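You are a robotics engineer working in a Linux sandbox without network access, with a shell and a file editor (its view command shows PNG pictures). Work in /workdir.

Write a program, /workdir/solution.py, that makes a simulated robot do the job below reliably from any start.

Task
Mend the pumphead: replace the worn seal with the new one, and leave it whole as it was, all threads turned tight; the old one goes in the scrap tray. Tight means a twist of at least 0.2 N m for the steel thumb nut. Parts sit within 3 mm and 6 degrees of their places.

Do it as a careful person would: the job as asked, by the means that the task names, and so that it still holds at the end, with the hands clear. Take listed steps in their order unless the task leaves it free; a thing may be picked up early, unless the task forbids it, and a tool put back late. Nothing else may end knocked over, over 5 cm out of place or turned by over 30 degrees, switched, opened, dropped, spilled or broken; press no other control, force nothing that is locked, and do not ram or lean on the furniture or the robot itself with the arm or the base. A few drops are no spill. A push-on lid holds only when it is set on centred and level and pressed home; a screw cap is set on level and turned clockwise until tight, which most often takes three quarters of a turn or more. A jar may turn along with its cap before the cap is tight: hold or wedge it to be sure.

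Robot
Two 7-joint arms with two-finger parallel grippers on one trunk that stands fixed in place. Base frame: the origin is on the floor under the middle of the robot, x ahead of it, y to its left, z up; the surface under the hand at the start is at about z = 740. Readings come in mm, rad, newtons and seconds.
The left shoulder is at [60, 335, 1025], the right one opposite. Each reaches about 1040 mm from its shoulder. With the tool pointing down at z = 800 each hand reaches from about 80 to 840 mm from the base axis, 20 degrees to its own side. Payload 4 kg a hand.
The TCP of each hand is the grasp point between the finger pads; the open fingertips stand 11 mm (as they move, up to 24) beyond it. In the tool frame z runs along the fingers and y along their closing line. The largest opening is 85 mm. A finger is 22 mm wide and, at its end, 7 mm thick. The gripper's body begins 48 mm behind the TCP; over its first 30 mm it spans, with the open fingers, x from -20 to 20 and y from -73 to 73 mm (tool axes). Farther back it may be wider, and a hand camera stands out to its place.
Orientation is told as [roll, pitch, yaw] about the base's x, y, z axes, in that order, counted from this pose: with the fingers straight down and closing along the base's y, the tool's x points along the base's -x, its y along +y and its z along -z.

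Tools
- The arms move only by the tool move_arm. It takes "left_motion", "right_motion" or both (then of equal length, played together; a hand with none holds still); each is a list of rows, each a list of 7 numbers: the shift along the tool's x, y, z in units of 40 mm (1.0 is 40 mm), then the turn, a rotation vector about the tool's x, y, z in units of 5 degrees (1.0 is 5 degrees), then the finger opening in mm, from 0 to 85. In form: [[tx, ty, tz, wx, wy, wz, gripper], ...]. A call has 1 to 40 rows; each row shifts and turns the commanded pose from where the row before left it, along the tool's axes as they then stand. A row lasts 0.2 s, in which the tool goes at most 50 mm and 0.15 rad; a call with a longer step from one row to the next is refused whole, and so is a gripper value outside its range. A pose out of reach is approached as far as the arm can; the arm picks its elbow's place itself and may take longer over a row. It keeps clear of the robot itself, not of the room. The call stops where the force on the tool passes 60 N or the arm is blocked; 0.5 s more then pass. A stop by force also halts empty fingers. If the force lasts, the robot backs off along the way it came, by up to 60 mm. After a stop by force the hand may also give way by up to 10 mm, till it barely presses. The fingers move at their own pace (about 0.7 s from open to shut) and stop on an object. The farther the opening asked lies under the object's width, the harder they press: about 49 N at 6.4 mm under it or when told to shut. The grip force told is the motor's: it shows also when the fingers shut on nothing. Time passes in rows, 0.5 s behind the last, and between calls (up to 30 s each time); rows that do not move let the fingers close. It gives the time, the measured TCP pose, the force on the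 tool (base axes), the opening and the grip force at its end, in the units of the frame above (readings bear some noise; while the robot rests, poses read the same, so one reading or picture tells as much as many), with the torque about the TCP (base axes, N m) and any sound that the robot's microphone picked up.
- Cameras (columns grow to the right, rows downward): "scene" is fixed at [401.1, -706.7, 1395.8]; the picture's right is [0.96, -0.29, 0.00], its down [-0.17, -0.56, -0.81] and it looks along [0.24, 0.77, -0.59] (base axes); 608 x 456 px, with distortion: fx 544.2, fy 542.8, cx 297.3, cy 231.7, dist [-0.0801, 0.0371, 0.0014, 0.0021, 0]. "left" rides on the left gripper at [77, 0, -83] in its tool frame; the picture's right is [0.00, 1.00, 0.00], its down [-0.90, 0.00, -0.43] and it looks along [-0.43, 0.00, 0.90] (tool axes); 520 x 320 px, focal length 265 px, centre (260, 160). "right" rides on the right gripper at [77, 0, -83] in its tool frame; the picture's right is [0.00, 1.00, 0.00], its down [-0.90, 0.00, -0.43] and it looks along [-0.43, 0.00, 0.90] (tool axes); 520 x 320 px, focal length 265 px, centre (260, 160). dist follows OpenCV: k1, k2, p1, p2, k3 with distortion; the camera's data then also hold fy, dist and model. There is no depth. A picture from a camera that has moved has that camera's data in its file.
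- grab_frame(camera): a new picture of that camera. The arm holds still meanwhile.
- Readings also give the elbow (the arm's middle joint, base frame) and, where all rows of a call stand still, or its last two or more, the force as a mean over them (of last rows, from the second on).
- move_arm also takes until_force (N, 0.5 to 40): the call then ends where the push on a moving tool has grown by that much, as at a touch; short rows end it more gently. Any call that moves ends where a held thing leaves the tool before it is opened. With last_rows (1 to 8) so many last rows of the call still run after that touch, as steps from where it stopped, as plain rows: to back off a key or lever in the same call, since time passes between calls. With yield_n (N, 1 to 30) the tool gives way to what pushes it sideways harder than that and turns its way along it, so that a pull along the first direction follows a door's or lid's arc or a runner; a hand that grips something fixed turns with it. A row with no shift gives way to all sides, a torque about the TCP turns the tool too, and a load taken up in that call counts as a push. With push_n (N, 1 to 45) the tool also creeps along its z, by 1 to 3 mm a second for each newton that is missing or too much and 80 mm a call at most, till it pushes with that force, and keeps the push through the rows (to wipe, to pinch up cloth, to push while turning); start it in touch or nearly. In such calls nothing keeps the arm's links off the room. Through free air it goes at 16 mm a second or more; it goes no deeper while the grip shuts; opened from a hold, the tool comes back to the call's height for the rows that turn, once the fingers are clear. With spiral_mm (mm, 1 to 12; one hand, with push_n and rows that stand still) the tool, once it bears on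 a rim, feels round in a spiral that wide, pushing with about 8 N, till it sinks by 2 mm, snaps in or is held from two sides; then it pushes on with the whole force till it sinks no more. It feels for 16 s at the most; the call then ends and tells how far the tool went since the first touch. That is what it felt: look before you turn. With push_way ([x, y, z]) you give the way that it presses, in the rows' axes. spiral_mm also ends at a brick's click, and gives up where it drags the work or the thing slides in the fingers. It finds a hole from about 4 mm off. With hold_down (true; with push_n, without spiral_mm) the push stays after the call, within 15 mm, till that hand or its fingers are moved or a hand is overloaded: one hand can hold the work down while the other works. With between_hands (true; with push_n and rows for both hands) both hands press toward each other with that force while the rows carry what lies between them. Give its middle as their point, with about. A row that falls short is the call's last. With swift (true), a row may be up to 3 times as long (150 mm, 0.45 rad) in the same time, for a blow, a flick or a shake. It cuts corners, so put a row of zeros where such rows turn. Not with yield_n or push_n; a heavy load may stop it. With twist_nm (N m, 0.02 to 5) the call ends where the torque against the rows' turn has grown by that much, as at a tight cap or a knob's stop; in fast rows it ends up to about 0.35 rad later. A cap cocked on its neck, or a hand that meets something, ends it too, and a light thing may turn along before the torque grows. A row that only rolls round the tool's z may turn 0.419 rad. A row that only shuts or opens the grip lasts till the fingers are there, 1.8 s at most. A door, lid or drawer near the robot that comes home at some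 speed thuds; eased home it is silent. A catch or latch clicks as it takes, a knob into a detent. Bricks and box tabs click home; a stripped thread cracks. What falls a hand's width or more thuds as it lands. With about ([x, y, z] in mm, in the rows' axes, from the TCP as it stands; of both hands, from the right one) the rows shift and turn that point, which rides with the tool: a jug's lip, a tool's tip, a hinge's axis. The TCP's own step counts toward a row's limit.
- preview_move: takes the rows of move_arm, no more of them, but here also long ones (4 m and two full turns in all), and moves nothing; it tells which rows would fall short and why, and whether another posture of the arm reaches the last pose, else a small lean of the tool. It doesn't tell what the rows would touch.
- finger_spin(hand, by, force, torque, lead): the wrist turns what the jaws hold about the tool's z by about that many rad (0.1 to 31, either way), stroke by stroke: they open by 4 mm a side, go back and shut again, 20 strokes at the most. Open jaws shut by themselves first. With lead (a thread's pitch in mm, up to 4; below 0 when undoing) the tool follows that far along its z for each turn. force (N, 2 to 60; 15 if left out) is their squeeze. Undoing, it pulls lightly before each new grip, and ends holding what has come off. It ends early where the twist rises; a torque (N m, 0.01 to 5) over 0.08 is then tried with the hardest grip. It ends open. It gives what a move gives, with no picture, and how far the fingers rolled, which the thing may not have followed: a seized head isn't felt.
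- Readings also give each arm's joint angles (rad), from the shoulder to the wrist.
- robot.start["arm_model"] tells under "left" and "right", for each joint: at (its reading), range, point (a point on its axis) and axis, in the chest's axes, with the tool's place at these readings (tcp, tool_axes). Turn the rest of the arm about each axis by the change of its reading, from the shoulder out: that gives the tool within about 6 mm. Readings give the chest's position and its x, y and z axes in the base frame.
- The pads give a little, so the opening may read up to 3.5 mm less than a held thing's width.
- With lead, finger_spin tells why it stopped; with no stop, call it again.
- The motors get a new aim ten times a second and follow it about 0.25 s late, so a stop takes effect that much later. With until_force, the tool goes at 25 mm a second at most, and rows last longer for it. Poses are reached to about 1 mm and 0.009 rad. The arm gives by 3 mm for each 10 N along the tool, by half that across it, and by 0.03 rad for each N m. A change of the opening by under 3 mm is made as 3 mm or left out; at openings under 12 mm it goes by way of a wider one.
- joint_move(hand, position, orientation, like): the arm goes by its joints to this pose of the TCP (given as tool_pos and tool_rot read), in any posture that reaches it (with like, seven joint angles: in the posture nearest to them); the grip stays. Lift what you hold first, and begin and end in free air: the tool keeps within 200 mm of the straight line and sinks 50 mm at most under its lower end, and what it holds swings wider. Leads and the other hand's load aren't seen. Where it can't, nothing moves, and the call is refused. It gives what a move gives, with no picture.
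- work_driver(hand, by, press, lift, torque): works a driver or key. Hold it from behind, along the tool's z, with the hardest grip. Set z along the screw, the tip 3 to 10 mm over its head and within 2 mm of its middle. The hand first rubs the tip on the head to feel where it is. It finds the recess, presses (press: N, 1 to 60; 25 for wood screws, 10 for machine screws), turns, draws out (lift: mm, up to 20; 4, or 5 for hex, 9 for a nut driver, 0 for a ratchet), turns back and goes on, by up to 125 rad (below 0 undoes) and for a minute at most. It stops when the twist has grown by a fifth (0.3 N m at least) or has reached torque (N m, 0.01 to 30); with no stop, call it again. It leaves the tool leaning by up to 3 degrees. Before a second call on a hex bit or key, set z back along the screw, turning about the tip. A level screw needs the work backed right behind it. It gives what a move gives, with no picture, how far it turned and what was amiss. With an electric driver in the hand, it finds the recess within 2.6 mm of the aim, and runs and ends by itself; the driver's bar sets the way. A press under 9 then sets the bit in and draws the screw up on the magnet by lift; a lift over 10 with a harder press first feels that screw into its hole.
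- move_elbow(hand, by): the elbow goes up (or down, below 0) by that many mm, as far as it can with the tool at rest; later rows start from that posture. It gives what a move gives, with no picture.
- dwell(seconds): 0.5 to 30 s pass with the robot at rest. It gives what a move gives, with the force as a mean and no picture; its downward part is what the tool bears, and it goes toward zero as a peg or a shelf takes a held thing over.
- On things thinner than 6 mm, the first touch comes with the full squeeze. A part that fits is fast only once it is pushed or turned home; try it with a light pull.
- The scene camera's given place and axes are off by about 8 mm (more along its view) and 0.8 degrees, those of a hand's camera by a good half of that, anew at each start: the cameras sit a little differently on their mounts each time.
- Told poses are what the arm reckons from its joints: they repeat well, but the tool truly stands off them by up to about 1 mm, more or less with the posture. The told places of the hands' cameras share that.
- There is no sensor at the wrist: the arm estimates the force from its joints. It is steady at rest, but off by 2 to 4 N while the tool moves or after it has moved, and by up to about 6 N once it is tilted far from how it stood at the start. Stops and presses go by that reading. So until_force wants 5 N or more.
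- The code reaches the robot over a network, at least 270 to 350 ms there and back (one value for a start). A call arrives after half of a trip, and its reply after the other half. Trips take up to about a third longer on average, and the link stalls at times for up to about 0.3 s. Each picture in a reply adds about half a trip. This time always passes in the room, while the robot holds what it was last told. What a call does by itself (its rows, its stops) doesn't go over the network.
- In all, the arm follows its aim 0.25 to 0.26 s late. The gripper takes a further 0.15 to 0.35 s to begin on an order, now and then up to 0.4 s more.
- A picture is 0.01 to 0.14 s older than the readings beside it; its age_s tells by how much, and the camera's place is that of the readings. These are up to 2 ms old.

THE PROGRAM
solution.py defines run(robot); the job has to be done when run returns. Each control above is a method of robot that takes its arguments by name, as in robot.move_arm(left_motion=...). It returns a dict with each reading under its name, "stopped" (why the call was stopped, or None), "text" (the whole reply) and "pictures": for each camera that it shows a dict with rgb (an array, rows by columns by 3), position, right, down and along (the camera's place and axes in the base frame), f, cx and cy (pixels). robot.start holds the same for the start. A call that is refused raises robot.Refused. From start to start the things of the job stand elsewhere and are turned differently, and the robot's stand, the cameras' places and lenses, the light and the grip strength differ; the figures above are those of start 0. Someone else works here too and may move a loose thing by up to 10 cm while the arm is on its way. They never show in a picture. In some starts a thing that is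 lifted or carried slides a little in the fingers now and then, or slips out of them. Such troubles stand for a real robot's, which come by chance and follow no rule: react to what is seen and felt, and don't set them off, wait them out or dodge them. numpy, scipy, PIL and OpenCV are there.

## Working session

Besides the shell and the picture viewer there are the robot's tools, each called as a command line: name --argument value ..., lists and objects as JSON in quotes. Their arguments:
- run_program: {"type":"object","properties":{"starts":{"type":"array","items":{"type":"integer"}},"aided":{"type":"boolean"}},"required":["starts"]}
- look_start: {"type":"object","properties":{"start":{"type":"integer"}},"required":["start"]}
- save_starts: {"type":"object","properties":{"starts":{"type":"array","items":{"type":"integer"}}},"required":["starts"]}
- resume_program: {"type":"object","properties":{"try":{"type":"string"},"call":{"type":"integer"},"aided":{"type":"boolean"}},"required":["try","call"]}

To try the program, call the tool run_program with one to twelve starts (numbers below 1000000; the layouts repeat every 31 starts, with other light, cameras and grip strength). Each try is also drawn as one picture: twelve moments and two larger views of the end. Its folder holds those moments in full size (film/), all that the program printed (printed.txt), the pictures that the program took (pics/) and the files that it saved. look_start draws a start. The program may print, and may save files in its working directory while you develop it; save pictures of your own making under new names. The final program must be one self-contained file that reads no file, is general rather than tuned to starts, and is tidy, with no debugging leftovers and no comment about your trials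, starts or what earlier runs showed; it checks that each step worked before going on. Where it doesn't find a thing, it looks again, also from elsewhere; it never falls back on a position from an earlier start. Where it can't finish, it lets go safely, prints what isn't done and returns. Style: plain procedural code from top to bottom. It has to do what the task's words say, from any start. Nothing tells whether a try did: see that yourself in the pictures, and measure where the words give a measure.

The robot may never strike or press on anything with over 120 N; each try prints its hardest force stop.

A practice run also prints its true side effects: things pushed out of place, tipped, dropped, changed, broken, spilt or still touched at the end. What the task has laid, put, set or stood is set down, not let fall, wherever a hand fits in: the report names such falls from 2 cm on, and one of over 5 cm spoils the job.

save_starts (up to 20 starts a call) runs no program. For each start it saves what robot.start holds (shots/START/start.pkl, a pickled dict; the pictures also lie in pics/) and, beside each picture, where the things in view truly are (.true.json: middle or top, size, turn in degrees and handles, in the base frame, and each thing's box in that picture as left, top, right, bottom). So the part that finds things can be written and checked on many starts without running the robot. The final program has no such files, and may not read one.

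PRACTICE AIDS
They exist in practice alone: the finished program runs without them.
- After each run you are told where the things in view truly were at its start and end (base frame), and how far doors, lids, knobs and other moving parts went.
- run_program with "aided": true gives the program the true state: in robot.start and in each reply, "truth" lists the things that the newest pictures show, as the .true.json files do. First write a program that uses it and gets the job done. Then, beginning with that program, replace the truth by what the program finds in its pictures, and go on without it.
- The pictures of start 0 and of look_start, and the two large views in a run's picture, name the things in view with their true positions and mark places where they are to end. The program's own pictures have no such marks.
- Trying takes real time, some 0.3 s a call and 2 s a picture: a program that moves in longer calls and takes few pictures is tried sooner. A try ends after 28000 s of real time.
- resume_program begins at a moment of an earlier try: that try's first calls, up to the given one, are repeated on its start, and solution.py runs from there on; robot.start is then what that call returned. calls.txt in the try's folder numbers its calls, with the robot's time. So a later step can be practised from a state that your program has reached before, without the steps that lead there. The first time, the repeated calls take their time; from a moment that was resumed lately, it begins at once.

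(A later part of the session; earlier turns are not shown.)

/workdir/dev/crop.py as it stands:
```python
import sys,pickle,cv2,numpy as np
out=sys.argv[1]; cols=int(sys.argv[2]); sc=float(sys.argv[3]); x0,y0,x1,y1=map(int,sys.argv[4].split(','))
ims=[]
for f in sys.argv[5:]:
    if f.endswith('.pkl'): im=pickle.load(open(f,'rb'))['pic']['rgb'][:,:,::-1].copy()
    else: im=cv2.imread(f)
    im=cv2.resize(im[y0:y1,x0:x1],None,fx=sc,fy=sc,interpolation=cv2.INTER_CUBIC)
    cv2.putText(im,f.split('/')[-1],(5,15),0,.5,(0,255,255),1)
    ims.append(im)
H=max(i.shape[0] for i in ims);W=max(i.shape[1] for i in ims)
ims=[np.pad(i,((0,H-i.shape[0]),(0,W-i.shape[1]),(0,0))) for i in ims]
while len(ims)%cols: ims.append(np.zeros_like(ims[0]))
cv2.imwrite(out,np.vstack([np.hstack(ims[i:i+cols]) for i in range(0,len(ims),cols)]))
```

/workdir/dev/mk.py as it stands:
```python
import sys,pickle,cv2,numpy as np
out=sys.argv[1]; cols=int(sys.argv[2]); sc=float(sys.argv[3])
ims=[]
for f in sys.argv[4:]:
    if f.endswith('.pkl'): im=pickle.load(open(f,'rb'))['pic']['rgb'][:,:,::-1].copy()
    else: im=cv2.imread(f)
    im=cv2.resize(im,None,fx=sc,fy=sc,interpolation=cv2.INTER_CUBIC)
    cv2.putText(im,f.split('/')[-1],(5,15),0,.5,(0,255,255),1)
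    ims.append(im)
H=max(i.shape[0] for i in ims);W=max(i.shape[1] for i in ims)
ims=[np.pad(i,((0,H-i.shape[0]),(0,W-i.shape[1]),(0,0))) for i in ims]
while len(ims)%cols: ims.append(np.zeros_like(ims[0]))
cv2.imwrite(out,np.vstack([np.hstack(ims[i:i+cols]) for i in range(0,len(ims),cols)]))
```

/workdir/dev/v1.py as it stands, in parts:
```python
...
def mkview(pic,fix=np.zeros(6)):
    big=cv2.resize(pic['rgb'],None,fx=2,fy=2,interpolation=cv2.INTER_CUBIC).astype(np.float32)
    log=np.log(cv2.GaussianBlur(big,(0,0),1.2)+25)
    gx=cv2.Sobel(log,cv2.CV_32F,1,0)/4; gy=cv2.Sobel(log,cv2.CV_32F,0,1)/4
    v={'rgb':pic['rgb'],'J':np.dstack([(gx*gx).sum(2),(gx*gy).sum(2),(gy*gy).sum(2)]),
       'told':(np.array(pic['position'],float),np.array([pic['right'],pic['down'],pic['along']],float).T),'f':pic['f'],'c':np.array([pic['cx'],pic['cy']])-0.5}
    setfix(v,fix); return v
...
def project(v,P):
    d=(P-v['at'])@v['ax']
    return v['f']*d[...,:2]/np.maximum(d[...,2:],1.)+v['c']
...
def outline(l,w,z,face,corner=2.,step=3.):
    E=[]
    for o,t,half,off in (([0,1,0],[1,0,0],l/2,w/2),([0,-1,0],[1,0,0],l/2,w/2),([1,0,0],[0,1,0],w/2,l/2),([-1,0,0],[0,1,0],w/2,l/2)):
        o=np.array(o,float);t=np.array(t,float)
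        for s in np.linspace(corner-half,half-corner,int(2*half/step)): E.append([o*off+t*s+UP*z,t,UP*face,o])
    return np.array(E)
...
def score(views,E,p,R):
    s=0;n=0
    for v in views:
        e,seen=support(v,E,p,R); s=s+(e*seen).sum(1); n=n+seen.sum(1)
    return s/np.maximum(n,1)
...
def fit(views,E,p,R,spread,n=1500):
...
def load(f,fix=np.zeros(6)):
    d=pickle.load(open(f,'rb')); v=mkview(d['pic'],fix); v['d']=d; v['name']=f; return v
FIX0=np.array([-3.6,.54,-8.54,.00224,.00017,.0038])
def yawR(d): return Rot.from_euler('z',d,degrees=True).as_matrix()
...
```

View /tmp/m1.png

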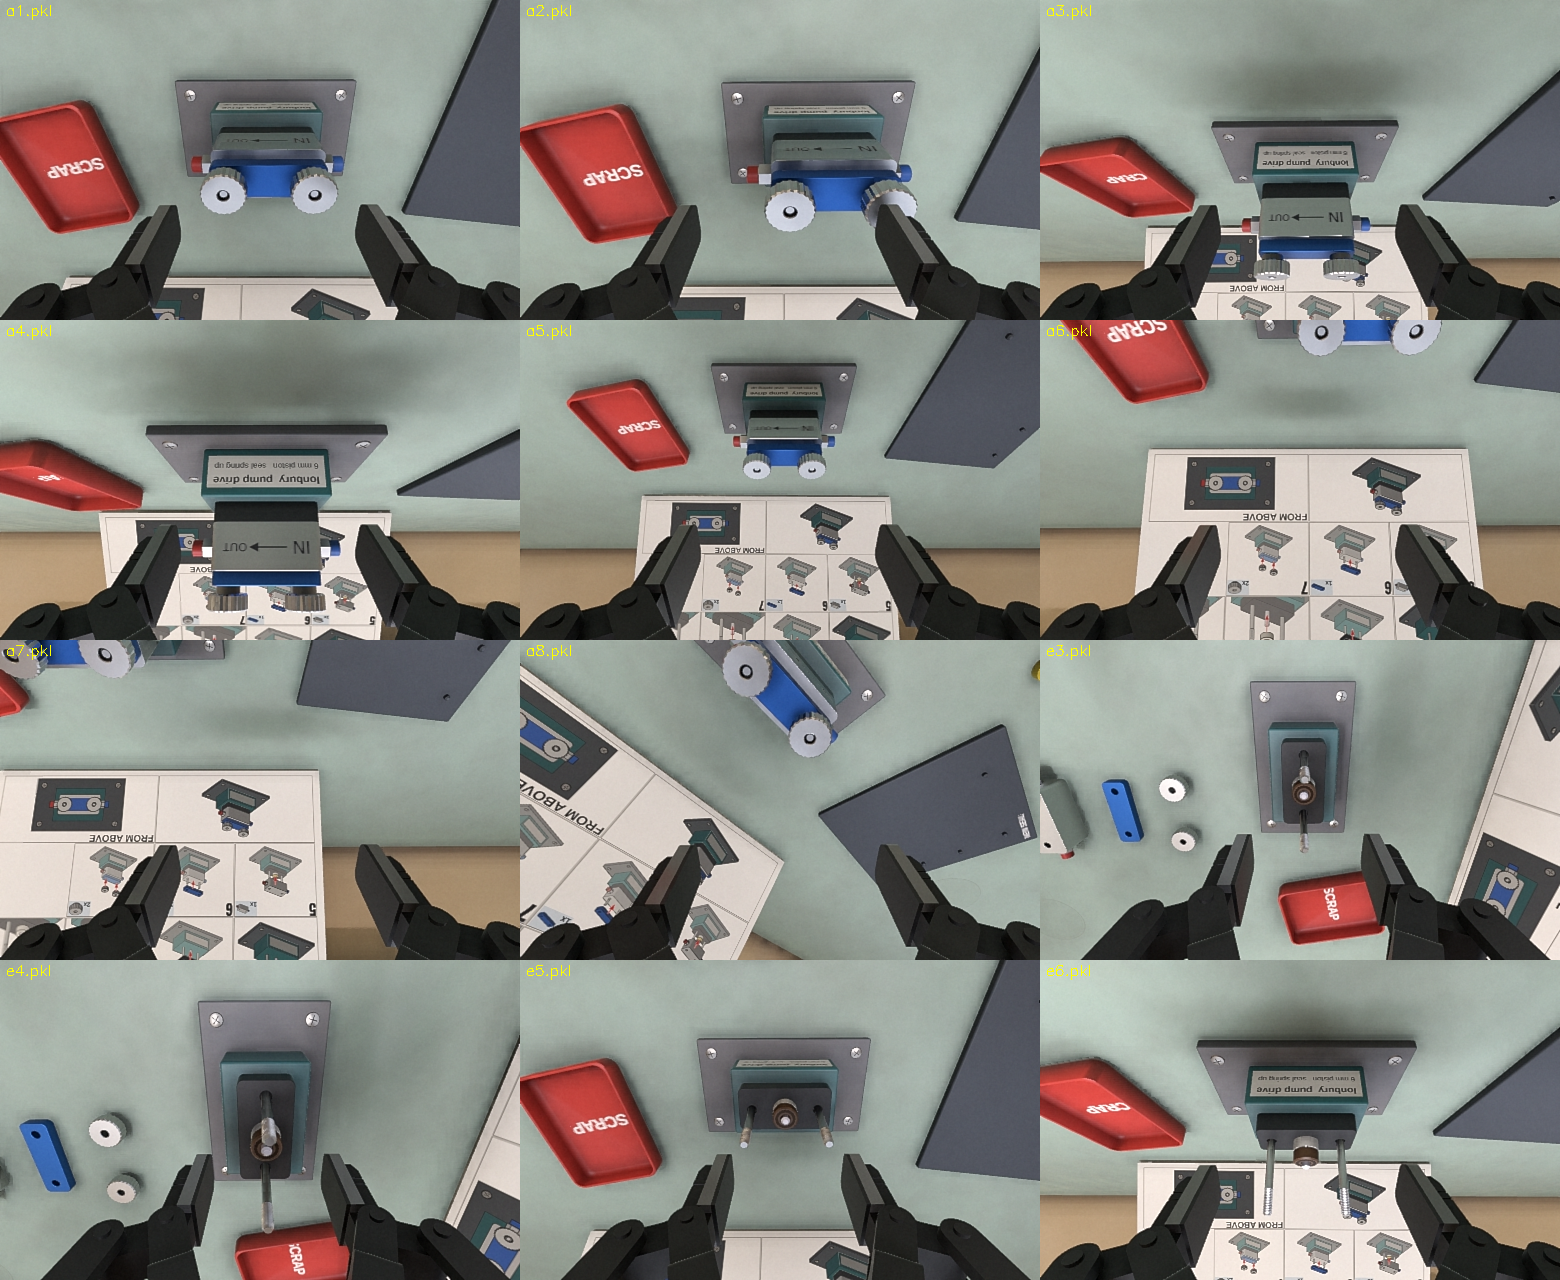

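```bash
cd /workdir; python dev/mk.py /tmp/m2.png 3 1 runs/006_start0/n[0-5].pkl runs/007_start0/d[0-5].pkl; python dev/mk.py /tmp/m3.png 3 1 runs/007_start0/e[0-2].pkl runs/008_start0/f[0-5].pkl runs/009_start0/f[6-8].pkl; python - <<'E'
import pickle,glob,numpy as np
for f in sorted(glob.glob('runs/00[3-9]_start0/*.pkl')):
    d=pickle.load(open(f,'rb')); r=d['r']
    if 'right_tool_pos' in r: print(f[5:],r['right_tool_pos'],np.round(np.degrees(r['right_tool_rot'])),r['right_opening'],end=' | ')
E
```

```text
004_start0/a1.pkl [688.2, -74.5, 863.7] [ 0. -0.  0.] 38.0 | 004_start0/a2.pkl [687.3, -74.2, 864.9] [ -0.  -0. -16.] 38.9 | 004_start0/a3.pkl [687.6, -74.4, 868.0] [ 0. -1. 13.] 38.9 | 004_start0/a4.pkl [687.7, -74.8, 870.4] [ 1. -1. 14.] 38.9 | 004_start0/a5.pkl [687.4, -73.9, 872.2] [   0.    1. -100.] 38.4 | 004_start0/a6.pkl [687.4, -74.9, 875.1] [ 1. -1. 17.] 38.4 | 004_start0/a9.pkl [688.0, -74.1, 895.0] [ 1. -1. 17.] 22.5 | 005_start0/a00.pkl [687.5, -74.6, 863.0] [ 0.  0. 11.] 26.0 | 005_start0/a01.pkl [688.0, -74.5, 862.8] [ 0. -0. 11.] 25.6 | 005_start0/a02.pkl [688.1, -74.3, 863.4] [-0.  0. 11.] 25.2 | 005_start0/a03.pkl [687.9, -74.4, 864.5] [ 0. -0. 11.] 25.6 | 005_start0/a04.pkl [687.8, -74.6, 864.7] [ 0.  0. 11.] 25.6 | 005_start0/a05.pkl [687.5, -74.6, 865.5] [ 0.  0. 11.] 24.8 | 005_start0/a06.pkl [688.0, -74.3, 867.4] [ 0. -0. 11.] 25.6 | 005_start0/a07.pkl [687.7, -74.9, 870.3] [ 0.  0. 11.] 25.6 | 005_start0/b.pkl [688.4, -75.4, 891.2] [ 0.  0. 11.] 25.6 | 006_start0/c0.pkl [687.7, -50.2, 899.3] [ 0.  0. -0.] 50.0 | 006_start0/c1.pkl [688.1, -51.1, 901.2] [ -0.  -0. -90.] 39.9 | 006_start0/n0.pkl [687.6, -74.6, 905.2] [-0.  0.  0.] 25.6 | 006_start0/n1.pkl [559.3, -130.6, 765.5] [ 0. -0.  0.] 25.6 | 006_start0/n2.pkl [559.4, -130.6, 765.5] [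 0. -0.  0.] 40.3 | 006_start0/n3.pkl [559.9, -130.1, 820.4] [ 0. -0.  0.] 40.3 | 006_start0/n4.pkl [560.2, -129.8, 898.7] [-0.  0. -0.] 40.3 | 006_start0/n5.pkl [688.1, -24.5, 901.1] [ 0. -0.  0.] 36.3 | 006_start0/n6.pkl [560.1, -69.9, 899.9] [0. 0. 0.] 39.9 | 007_start0/d0.pkl [688.0, -50.5, 852.7] [  0.   0. -90.] 40.3 | 007_start0/d1.pkl [688.0, -50.2, 852.9] [  0.   0. -90.] 21.6 | 007_start0/d2.pkl [688.1, -50.3, 897.8] [  0.   0. -90.] 21.6 | 007_start0/d3.pkl [499.9, -100.2, 766.8] [ -0.   0. -90.] 39.7 | 007_start0/d4.pkl [500.0, -100.1, 820.2] [ -0.   0. -90.] 39.7 | 007_start0/d5.pkl [687.0, -49.1, 899.6] [ -0.  -0. -90.] 54.8 | 007_start0/d6.pkl [687.5, -50.1, 827.7] [  0.  -0. -90.] 54.8 | 007_start0/d7.pkl [687.6, -50.2, 827.8] [  0.  -0. -90.] 33.6 | 007_start0/d8.pkl [688.1, -50.0, 897.8] [  0.  -0. -90.] 33.6 | 007_start0/e0.pkl [431.0, -99.7, 772.1] [  0.  -0. -90.] 55.6 | 007_start0/e1.pkl [430.0, -100.4, 830.4] [ -0.   0. -90.] 55.6 | 007_start0/e2.pkl [429.3, -100.1, 899.2] [  0.   0. -90.] 55.6 | 007_start0/e3.pkl [688.6, -49.5, 899.7] [ -0.   0. -90.] 55.6 | 007_start0/e4.pkl [687.6, -50.7, 850.2] [  0.  -0. -90.] 55.6 | 007_start0/e5.pkl [688.5, -49.9, 890.7] [ 0. -0.  0.] 55.6 | 007_start0/e6.pkl [629.3, -50.2, 849.3] [ -0. -35.   0.] 85.3 | 007_start0/e7.pkl [640.5, -49.4, 815.4] [  0. -45.  -0.] 85.3 | 008_start0/f0.pkl [687.9, -49.8, 830.5] [ -0.   0. -90.] 30.4 | 008_start0/f1.pkl [687.8, -49.5, 830.5] [ -0.  -0. -90.] 17.2 | 008_start0/f2.pkl [688.2, -49.8, 845.8] [ -0.  -0. -90.] 17.2 | 008_start0/f3.pkl [687.4, -50.3, 899.7] [  0.   0. -90.] 17.2 | 008_start0/f4.pkl [725.2, -233.7, 770.4] [  0.  -0. -90.] 30.4 | 008_start0/f5.pkl [724.6, -232.6, 899.8] [ -0.   0. -90.] 30.4 | 009_start0/f6.pkl [539.7, 94.1, 766.0] [ -0.   0. -90.] 30.4 |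 009_start0/f7.pkl [539.8, 94.1, 766.0] [ -0.   0. -90.] 18.1 | 009_start0/f8.pkl [687.9, -50.5, 900.8] [  0.   0. -90.] 18.1 | 009_start0/g0.pkl [688.2, -49.7, 847.8] [  0.  -0. -90.] 18.1 | 009_start0/g1.pkl [687.9, -49.6, 829.6] [  0.  -0. -90.] 18.1 | 009_start0/g2.pkl [687.8, -49.7, 829.6] [  0.  -0. -90.] 29.6 | 009_start0/g3.pkl [688.0, -50.4, 896.9] [ -0.   0. -90.] 29.6 | 009_start0/h0.pkl [431.0, -99.4, 771.3] [  0.  -0. -90.] 33.6 | 009_start0/h1.pkl [688.0, -50.0, 900.0] [ -0.  -0. -90.] 33.6 | 009_start0/h2.pkl [688.1, -50.1, 886.4] [  0.   0. -90.] 33.6 | 
```

View /tmp/m2.png

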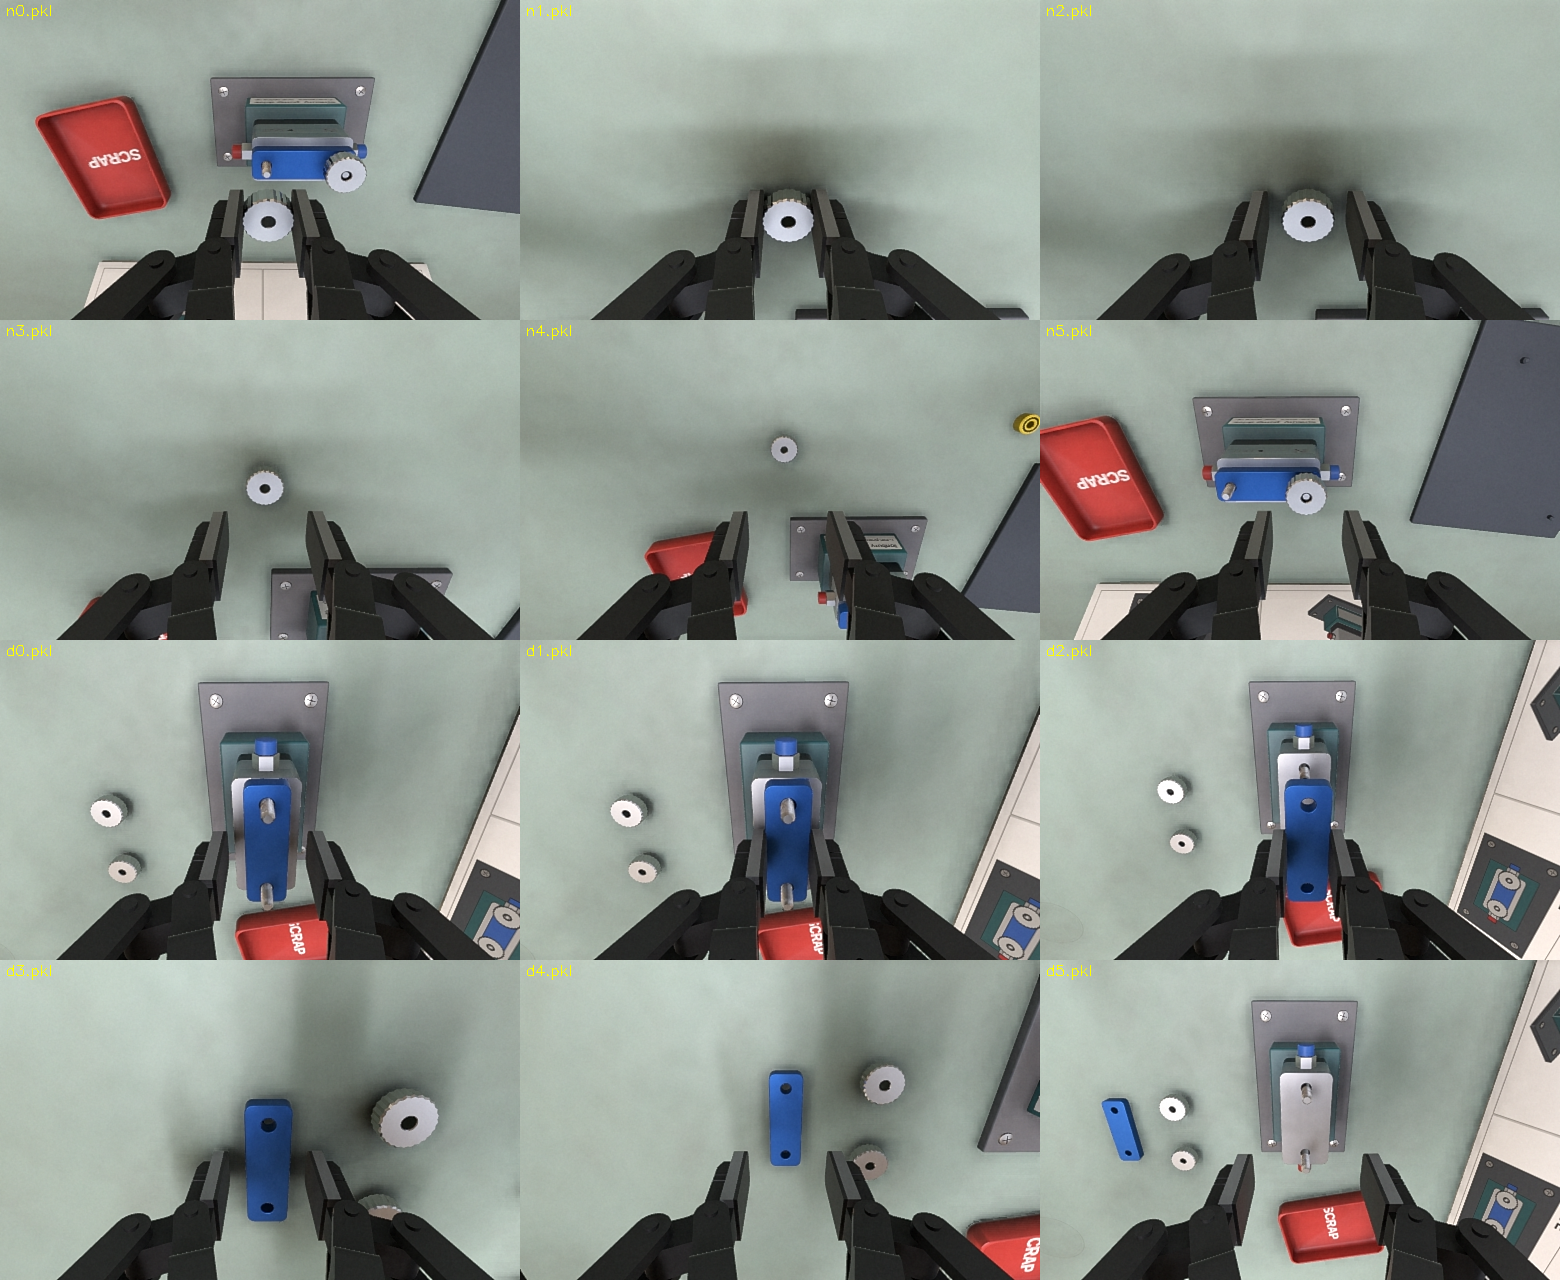

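View /tmp/m3.png

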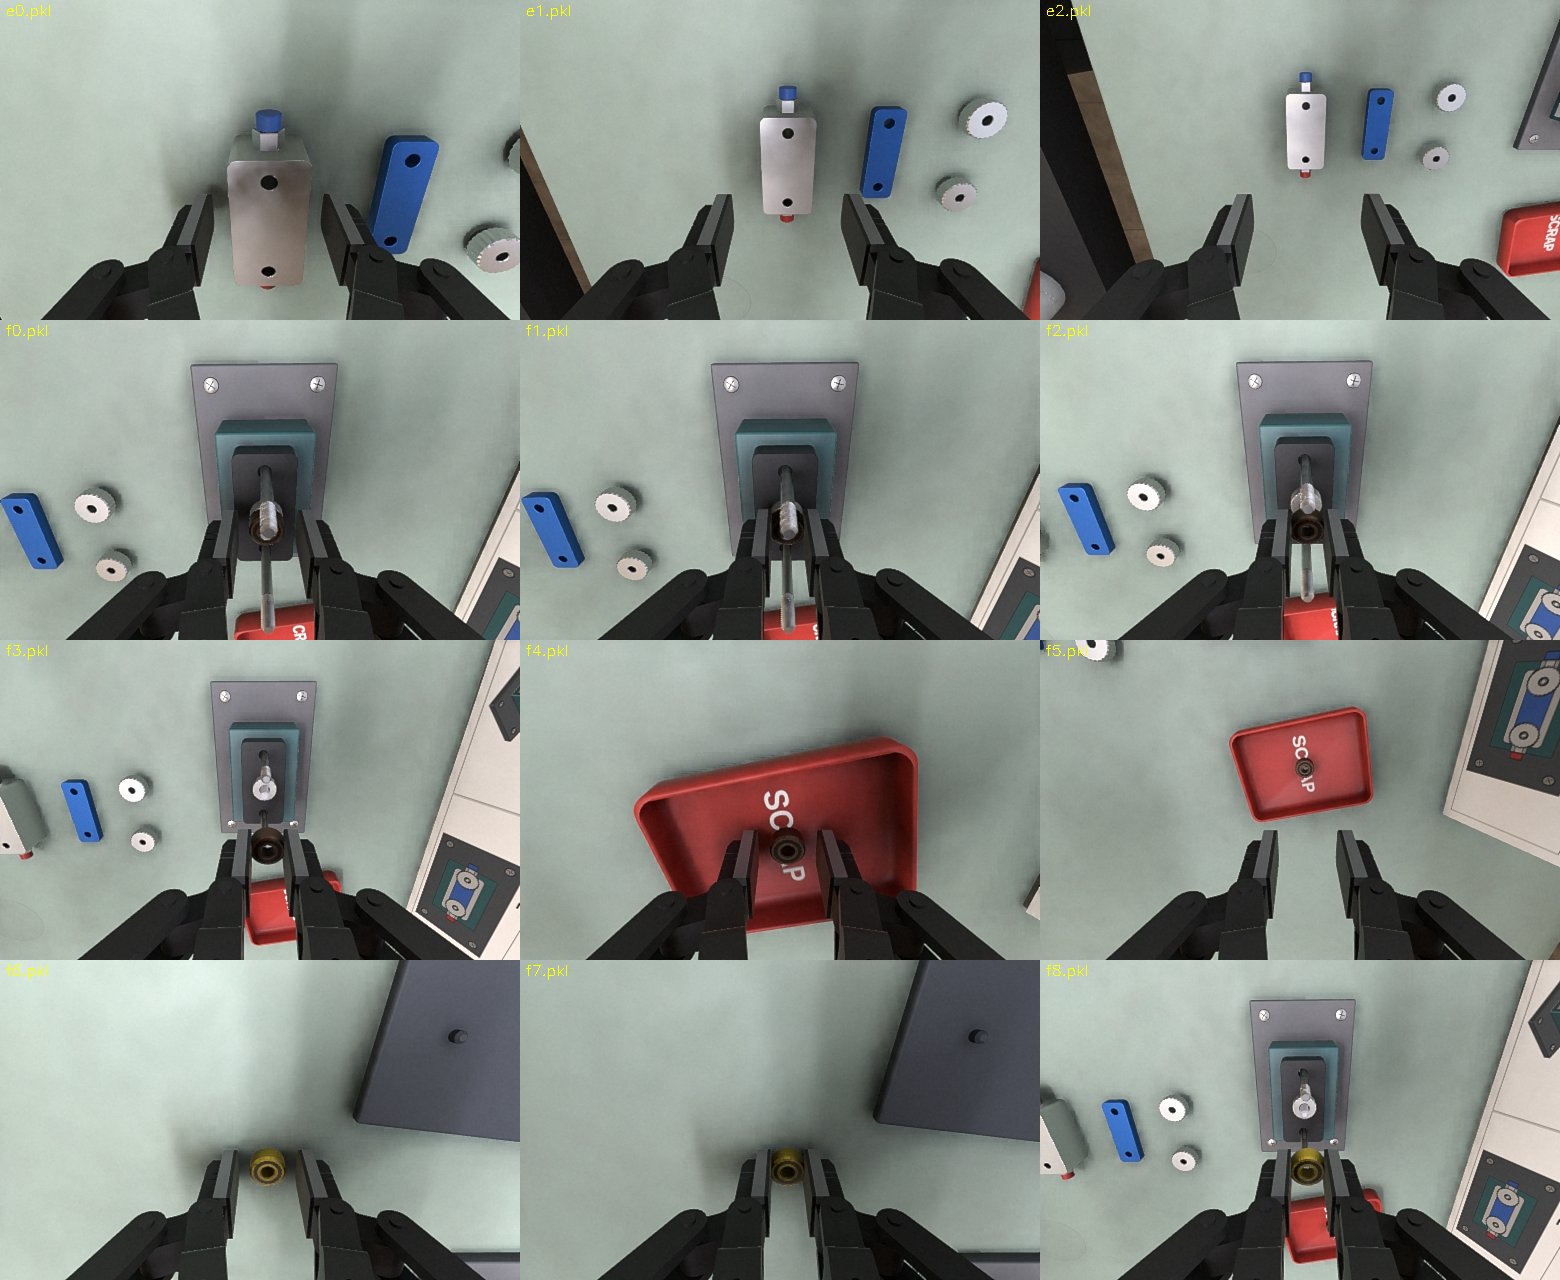

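```bash
cd /workdir; cat > dev/c1.py <<'E'
import sys; sys.path.insert(0,'dev')
from v1 import *
import json
np.set_printoptions(linewidth=200,suppress=True,precision=2)
res={}
for s in range(31):
    d=pickle.load(open(f'shots/{s}/start.pkl','rb'))
    T={}
    for c in ('scene','left','right'):
        for o in json.load(open(f'shots/{s}/pics/000_{c}.true.json'))['things']: T.setdefault(o['name'],o)
    for h in ('left','right'):
        pic=d['pictures'][h]; v=mkview(pic)
        L=np.log(cv2.GaussianBlur(pic['rgb'].astype(np.float32),(0,0),1.0)+10)
        C=np.dstack([L[...,0]-L[...,1],L[...,2]-L[...,1],L[...,1]])
        top=C[:185].reshape(-1,3); top=top[top[:,2]>np.log(70)]
        g=top[top[:,0]+top[:,1]<np.percentile(top[:,0]+top[:,1],60)]
        ref=np.median(g,0)
        res.setdefault('ref',[]).append(ref)
        def samp(name,P):
            q=project(v,np.array(P,float))
            if 5<q[0]<515 and 5<q[1]<(315 if 200<q[0]<330 else 195):
                x,y=np.round(q).astype(int); w=C[y-4:y+5,x-4:x+5].reshape(-1,3)-ref
                if name=='seal': w=w[np.argsort(w[:,1])[:15]]
                if name=='bar': w=w[np.argsort(-w[:,1])[:15]]
                if name=='tray': w=w[np.argsort(-w[:,0])[:15]]
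                res.setdefault(name,[]).append(np.median(w,0))
        g=lambda n:np.array(T[n].get('centre',T[n].get('top')),float)
        samp('seal',g('seal')); samp('bar',g('clamp bar')); samp('tray',g('scrap')+[20,20,0]); samp('board',g('dark parts board')+[20,-30,0])
        b=g('clamp bar'); samp('plate',[b[0]-38,b[1],748]); samp('table',[b[0]-110,b[1],740]); samp('table',[400,150,740]); samp('table',[400,-150,740])
        samp('paper',[b[0]+160,b[1]+120,800])
for k,a in res.items():
    a=np.array(a); print(k,len(a)); print(np.percentile(a,[0,5,50,95,100],axis=0).T)
E
python dev/c1.py; python dev/mk.py /tmp/m1.png 4 0.75 $(for s in 1 2 3 6 9 10 15 16 21 26; do echo shots/$s/pics/000_left.png shots/$s/pics/000_right.png; done)
```

```text
ref 62
[[-0.16 -0.13 -0.09 -0.04  0.02]
 [-0.17 -0.15 -0.08 -0.04 -0.02]
 [ 5.03  5.05  5.26  5.43  5.48]]
seal 47
[[ 0.12  0.15  0.21  0.24  0.24]
 [-1.06 -0.94 -0.66 -0.36 -0.26]
 [-0.73 -0.57 -0.29 -0.12  0.05]]
board 41
[[ 0.02  0.03  0.04  0.05  0.06]
 [ 0.12  0.13  0.14  0.16  0.17]
 [-0.85 -0.82 -0.74 -0.52 -0.37]]
table 154
[[-0.02 -0.01  0.    0.01  0.01]
 [-0.01 -0.01  0.    0.01  0.03]
 [-0.19 -0.1   0.    0.1   0.2 ]]
paper 26
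[[-0.13  0.03  0.12  0.14  0.15]
 [-0.02 -0.01  0.02  0.05  0.22]
 [-0.9  -0.87 -0.01  0.17  0.22]]
tray 46
[[ 0.84  0.91  0.96  1.08  1.12]
 [-0.06 -0.04  0.02  0.04  0.04]
 [-1.33 -1.13 -0.88 -0.76 -0.75]]
plate 48
[[ 0.05  0.07  0.1   0.12  0.13]
 [ 0.02  0.03  0.06  0.08  0.09]
 [-0.98 -0.92 -0.79 -0.64 -0.6 ]]
bar 2
[[-0.51 -0.5  -0.46 -0.41 -0.41]
 [ 0.53  0.54  0.6   0.66  0.66]
 [-0.59 -0.57 -0.43 -0.29 -0.27]]
```

View /tmp/m1.png

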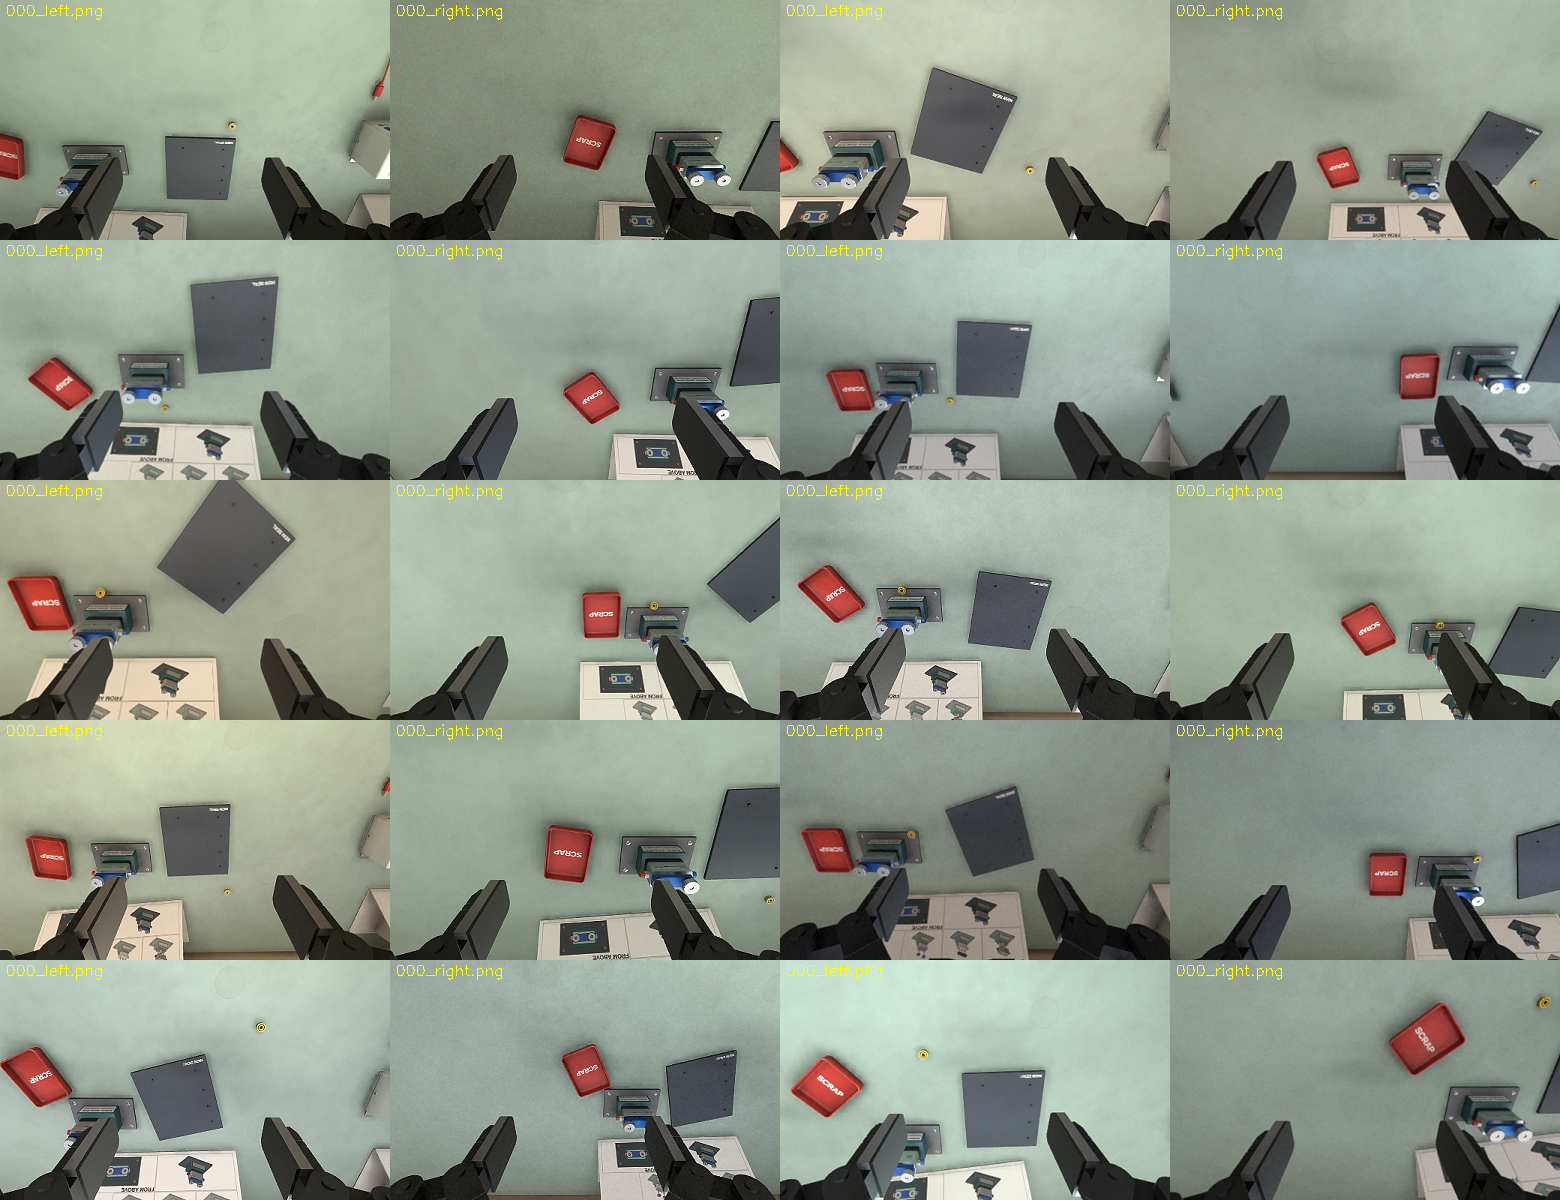

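```bash
cd /workdir; cat > dev/c2.py <<'E'
import sys; sys.path.insert(0,'dev')
from v1 import *
np.set_printoptions(linewidth=200,suppress=True,precision=2)
d=pickle.load(open('shots/0/start.pkl','rb'))
def chroma(rgb):
    L=np.log(cv2.GaussianBlur(rgb.astype(np.float32),(0,0),1.0)+10)
    return np.dstack([L[...,0]-L[...,1],L[...,2]-L[...,1],L[...,1]])
top=chroma(d['pictures']['right']['rgb'])[:185].reshape(-1,3); ref=np.median(top,0); print(ref)
for f,(x,y),r in [('008_start0/f5',(265,128),8),('008_start0/f4',(267,210),15),('008_start0/f3',(267,207),14),('007_start0/e5',(265,152),12),('009_start0/f6',(267,210),15),('009_start0/f8',(267,208),14),('007_start0/d4',(266,160),10),('007_start0/d2',(267,210),10),('007_start0/e2',(265,77),3),('007_start0/e2',(265,174),2),('007_start0/e2',(265,130),10),('007_start0/e5',(265,112),3),('007_start0/e3',(265,85),2)]:
    C=chroma(pickle.load(open(f'runs/{f}.pkl','rb'))['pic']['rgb'])-ref
    w=C[y-r:y+r+1,x-r:x+r+1].reshape(-1,3); print(f,np.percentile(w,[10,50,90],axis=0).T.round(2).tolist())
v=load('runs/008_start0/f5.pkl',FIX0); v2=load('runs/008_start0/f4.pkl',FIX0)
for z in (18,20,22,24):
    p,R,s=fit([v,v2],outline(120,90,0,1,10),np.array([725,-233,739+z]),yawR(-79),(4,4,0,0,0,3),1500); print(z,p,s)
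    for k,rs in ((0,np.arange(100,130,.4)),(1,np.arange(70,100,.4))):
        S=[]
        for r in rs:
            E=outline(r if k==0 else 120,r if k else 90,0,1,14,1); E=E[abs(E[:,3,k])>.5]; S.append(score([v,v2],E,p[None],R[None])[0])
        print('  ',[(round(float(rs[i]),1),round(float(S[i]),2)) for i in range(1,len(S)-1) if S[i]>S[i-1] and S[i]>=S[i+1] and S[i]>.2])
E
python dev/c2.py; ls runs/016_start17/film | head -20; python dev/crop.py /tmp/m1.png 2 3 0,0,300,250 start0/pics/000_scene.png $(ls runs/009_start0/film/*.png | sed -n 3p)
```

```text
[-0.07 -0.06  5.1 ]
008_start0/f5 [[0.24, 0.32, 0.58], [-0.08, -0.06, 0.03], [-0.98, -0.82, -0.6]]
008_start0/f4 [[0.29, 0.35, 0.62], [-0.17, -0.11, 0.02], [-2.03, -1.36, -0.94]]
008_start0/f3 [[0.11, 0.25, 0.35], [-0.2, -0.09, -0.01], [-2.01, -1.53, -0.97]]
007_start0/e5 [[0.1, 0.22, 0.3], [-0.13, -0.02, 0.09], [-1.07, -0.88, -0.24]]
009_start0/f6 [[0.13, 0.21, 0.25], [-0.85, -0.47, -0.2], [-1.03, -0.59, -0.31]]
009_start0/f8 [[0.15, 0.2, 0.23], [-0.84, -0.6, -0.19], [-1.34, -0.92, -0.28]]
007_start0/d4 [[-0.5, -0.49, -0.48], [0.6, 0.61, 0.62], [-0.64, -0.58, -0.55]]
007_start0/d2 [[-0.47, -0.45, -0.44], [0.55, 0.56, 0.58], [-1.08, -0.94, -0.89]]
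007_start0/e2 [[-0.26, -0.2, -0.17], [0.46, 0.5, 0.54], [-0.54, -0.46, -0.36]]
007_start0/e2 [[0.37, 0.75, 0.87], [0.02, 0.04, 0.07], [-0.9, -0.77, -0.29]]
007_start0/e2 [[0.08, 0.09, 0.09], [0.08, 0.08, 0.09], [0.16, 0.23, 0.3]]
007_start0/e5 [[-0.2, -0.12, -0.11], [0.08, 0.09, 0.09], [-0.55, -0.48, -0.39]]
007_start0/e3 [[-0.22, -0.12, -0.07], [0.09, 0.1, 0.1], [-0.75, -0.72, -0.67]]
18 [ 721.38 -237.77  757.  ] 0.10869265279786236
   [(101.6, 0.27)]
   []
20 [ 722.14 -238.55  759.  ] 0.11260372037536079
   [(104.0, 0.24)]
   []
22 [ 722.31 -238.31  761.  ] 0.10814453272169332
   [(103.6, 0.23)]
   []
24 [ 730.14 -237.97  763.  ] 0.13938619287905846
   [(102.8, 0.33), (106.8, 0.23)]
   []
00_0s.png
01_8s.png
02_13s.png
03_13s.png
04_19s.png
05_25s.png
06_31s.png
07_36s.png
08_43s.png
09_43s.png
10_48s.png
11_53s.png
```

View /workdir/runs/009_start0/film.png

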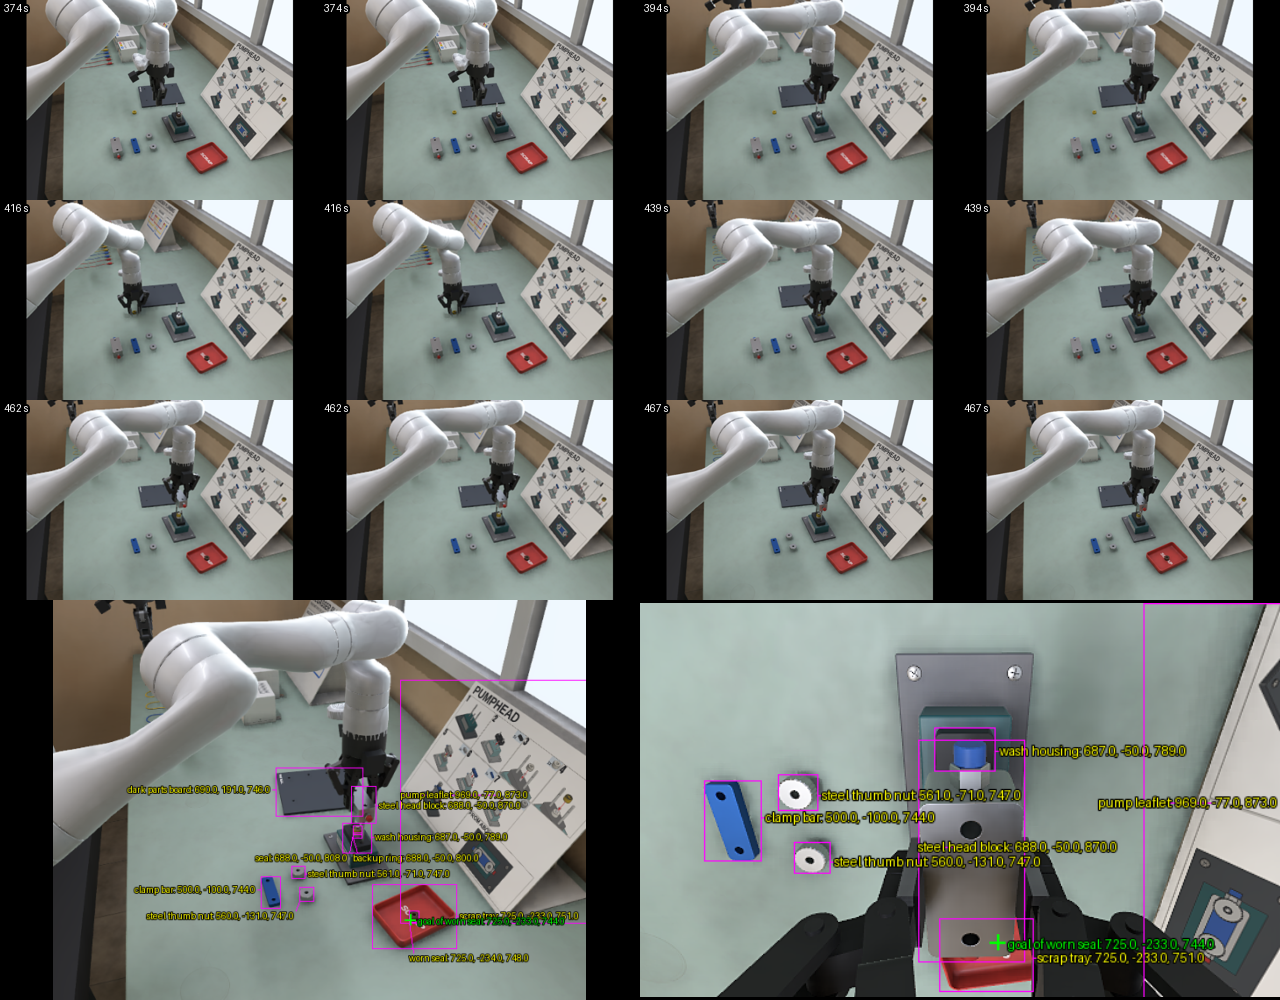

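```bash
cd /workdir; sed -i 's/yawR(-79)/yawR(11)/; /^for f,(x,y),r in/,/np.percentile/d' dev/c2.py; python dev/c2.py; python - <<'E'
import json,pickle
for s in (0,3,6,15):
  for o in json.load(open(f'/workdir/shots/{s}/pics/000_scene.true.json'))['things']:
    if s==0 or 'leaf' in o['name']: print(s,o)
d=pickle.load(open('/workdir/shots/0/start.pkl','rb')); print(d['arm_model']['right'])
E
```

```text
[-0.07 -0.06  5.1 ]
18 [ 724.29 -234.24  757.  ] 0.5342611646003107
   [(104.0, 0.32), (116.0, 0.41), (119.6, 0.55), (123.2, 0.55)]
   [(84.0, 0.41), (86.4, 0.54), (88.4, 0.5), (90.0, 0.54), (94.8, 0.38)]
20 [ 724.99 -233.57  759.  ] 0.5448466737515777
   [(103.6, 0.28), (116.8, 0.53), (119.6, 0.58)]
   [(86.8, 0.6), (90.0, 0.54)]
22 [ 724.2  -232.91  761.  ] 0.5106845781677605
   [(101.6, 0.3), (102.8, 0.3), (114.8, 0.6), (119.2, 0.59)]
   [(82.8, 0.42), (85.6, 0.58), (89.2, 0.57)]
24 [ 722.7  -230.32  763.  ] 0.42050591531908155
   [(101.2, 0.29), (104.8, 0.25), (110.0, 0.35), (115.2, 0.55), (119.2, 0.42)]
   [(76.8, 0.24), (81.2, 0.37), (85.2, 0.57), (88.4, 0.5), (94.8, 0.27)]
0 {'name': 'wash housing', 'centre': [688.0, -50.0, 789.0], 'size': [70.0, 34.0, 14.0], 'yaw': -90.0, 'tilt': 0, 'foot_top_z': [782.0, 796.0], 'box': [331, 259, 364, 288]}
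0 {'name': 'seal', 'centre': [540.0, 94.0, 744.0], 'size': [18.0, 17.0, 9.0], 'yaw': -150.0, 'tilt': 0, 'foot_top_z': [740.0, 749.0], 'box': [241, 252, 251, 261]}
0 {'name': 'steel head block', 'centre': [688.0, -50.0, 811.0], 'size': [100.0, 34.0, 30.0], 'yaw': -90.0, 'tilt': 0, 'foot_top_z': [796.0, 826.0], 'box': [331, 241, 364, 282]}
0 {'name': 'clamp bar', 'centre': [688.0, -50.0, 830.0], 'size': [70.0, 22.0, 9.0], 'yaw': -90.0, 'tilt': 0, 'foot_top_z': [826.0, 835.0], 'box': [336, 239, 362, 267]}
0 {'name': 'steel thumb nut', 'centre': [688.0, -25.0, 842.0], 'size': [26.0, 26.0, 15.0], 'yaw': -90.0, 'tilt': 0, 'foot_top_z': [835.0, 850.0], 'box': [336, 230, 351, 244]}
0 {'name': 'steel thumb nut', 'centre': [688.0, -75.0, 842.0], 'size': [26.0, 26.0, 15.0], 'yaw': -90.0, 'tilt': 0, 'foot_top_z': [835.0, 850.0], 'box': [346, 247, 362, 261]}
0 {'name': 'scrap', 'top': [725.0, -233.0, 744.0], 'size': [84.0, 114.0], 'yaw': -79.0}
0 {'name': 'dark parts board', 'centre': [690.0, 191.0, 746.0], 'size': [170.0, 200.0, 13.0], 'yaw': -97.0, 'tilt': 0, 'foot_top_z': [740.0, 753.0], 'box': [254, 189, 362, 246]}
{'at': [-0.71977, 0.36041, -1.41459, 1.52315, 0.35709, 1.5605, 2.45446], 'range': [[-3.05433, 3.05433], [-2.19911, 2.19911], [-3.05433, 3.05433], [0.03491, 2.53073], [-3.05433, 3.05433], [-2.04204, 2.04204], [-3.05433, 3.05433]], 'point': [[60.0, -330.0, -128.4], [56.5, -334.0, 0.0], [108.1, -387.8, 196.9], [160.1, -432.0, 395.9], [317.3, -295.1, 396.0], [399.0, -227.7, 394.9], [399.1, -227.7, 227.5]], 'axis': [[0.0, 0.0, 1.0], [0.6592, 0.752, 0.0], [-0.2652, 0.2325, -0.9357], [-0.5925, 0.7264, 0.3484], [-0.7725, -0.635, 0.0102], [-0.635, 0.7725, -0.0011], [-0.0008, 0.0008, 1.0]], 'slides': [False, False, False, False, False, False, False], 'tcp': [399.2, -227.8, 85.4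], 'tool_axes': [[-1.0, -0.0009, -0.0008], [-0.0009, 1.0, -0.0008], [0.0008, -0.0008, -1.0]]}
```

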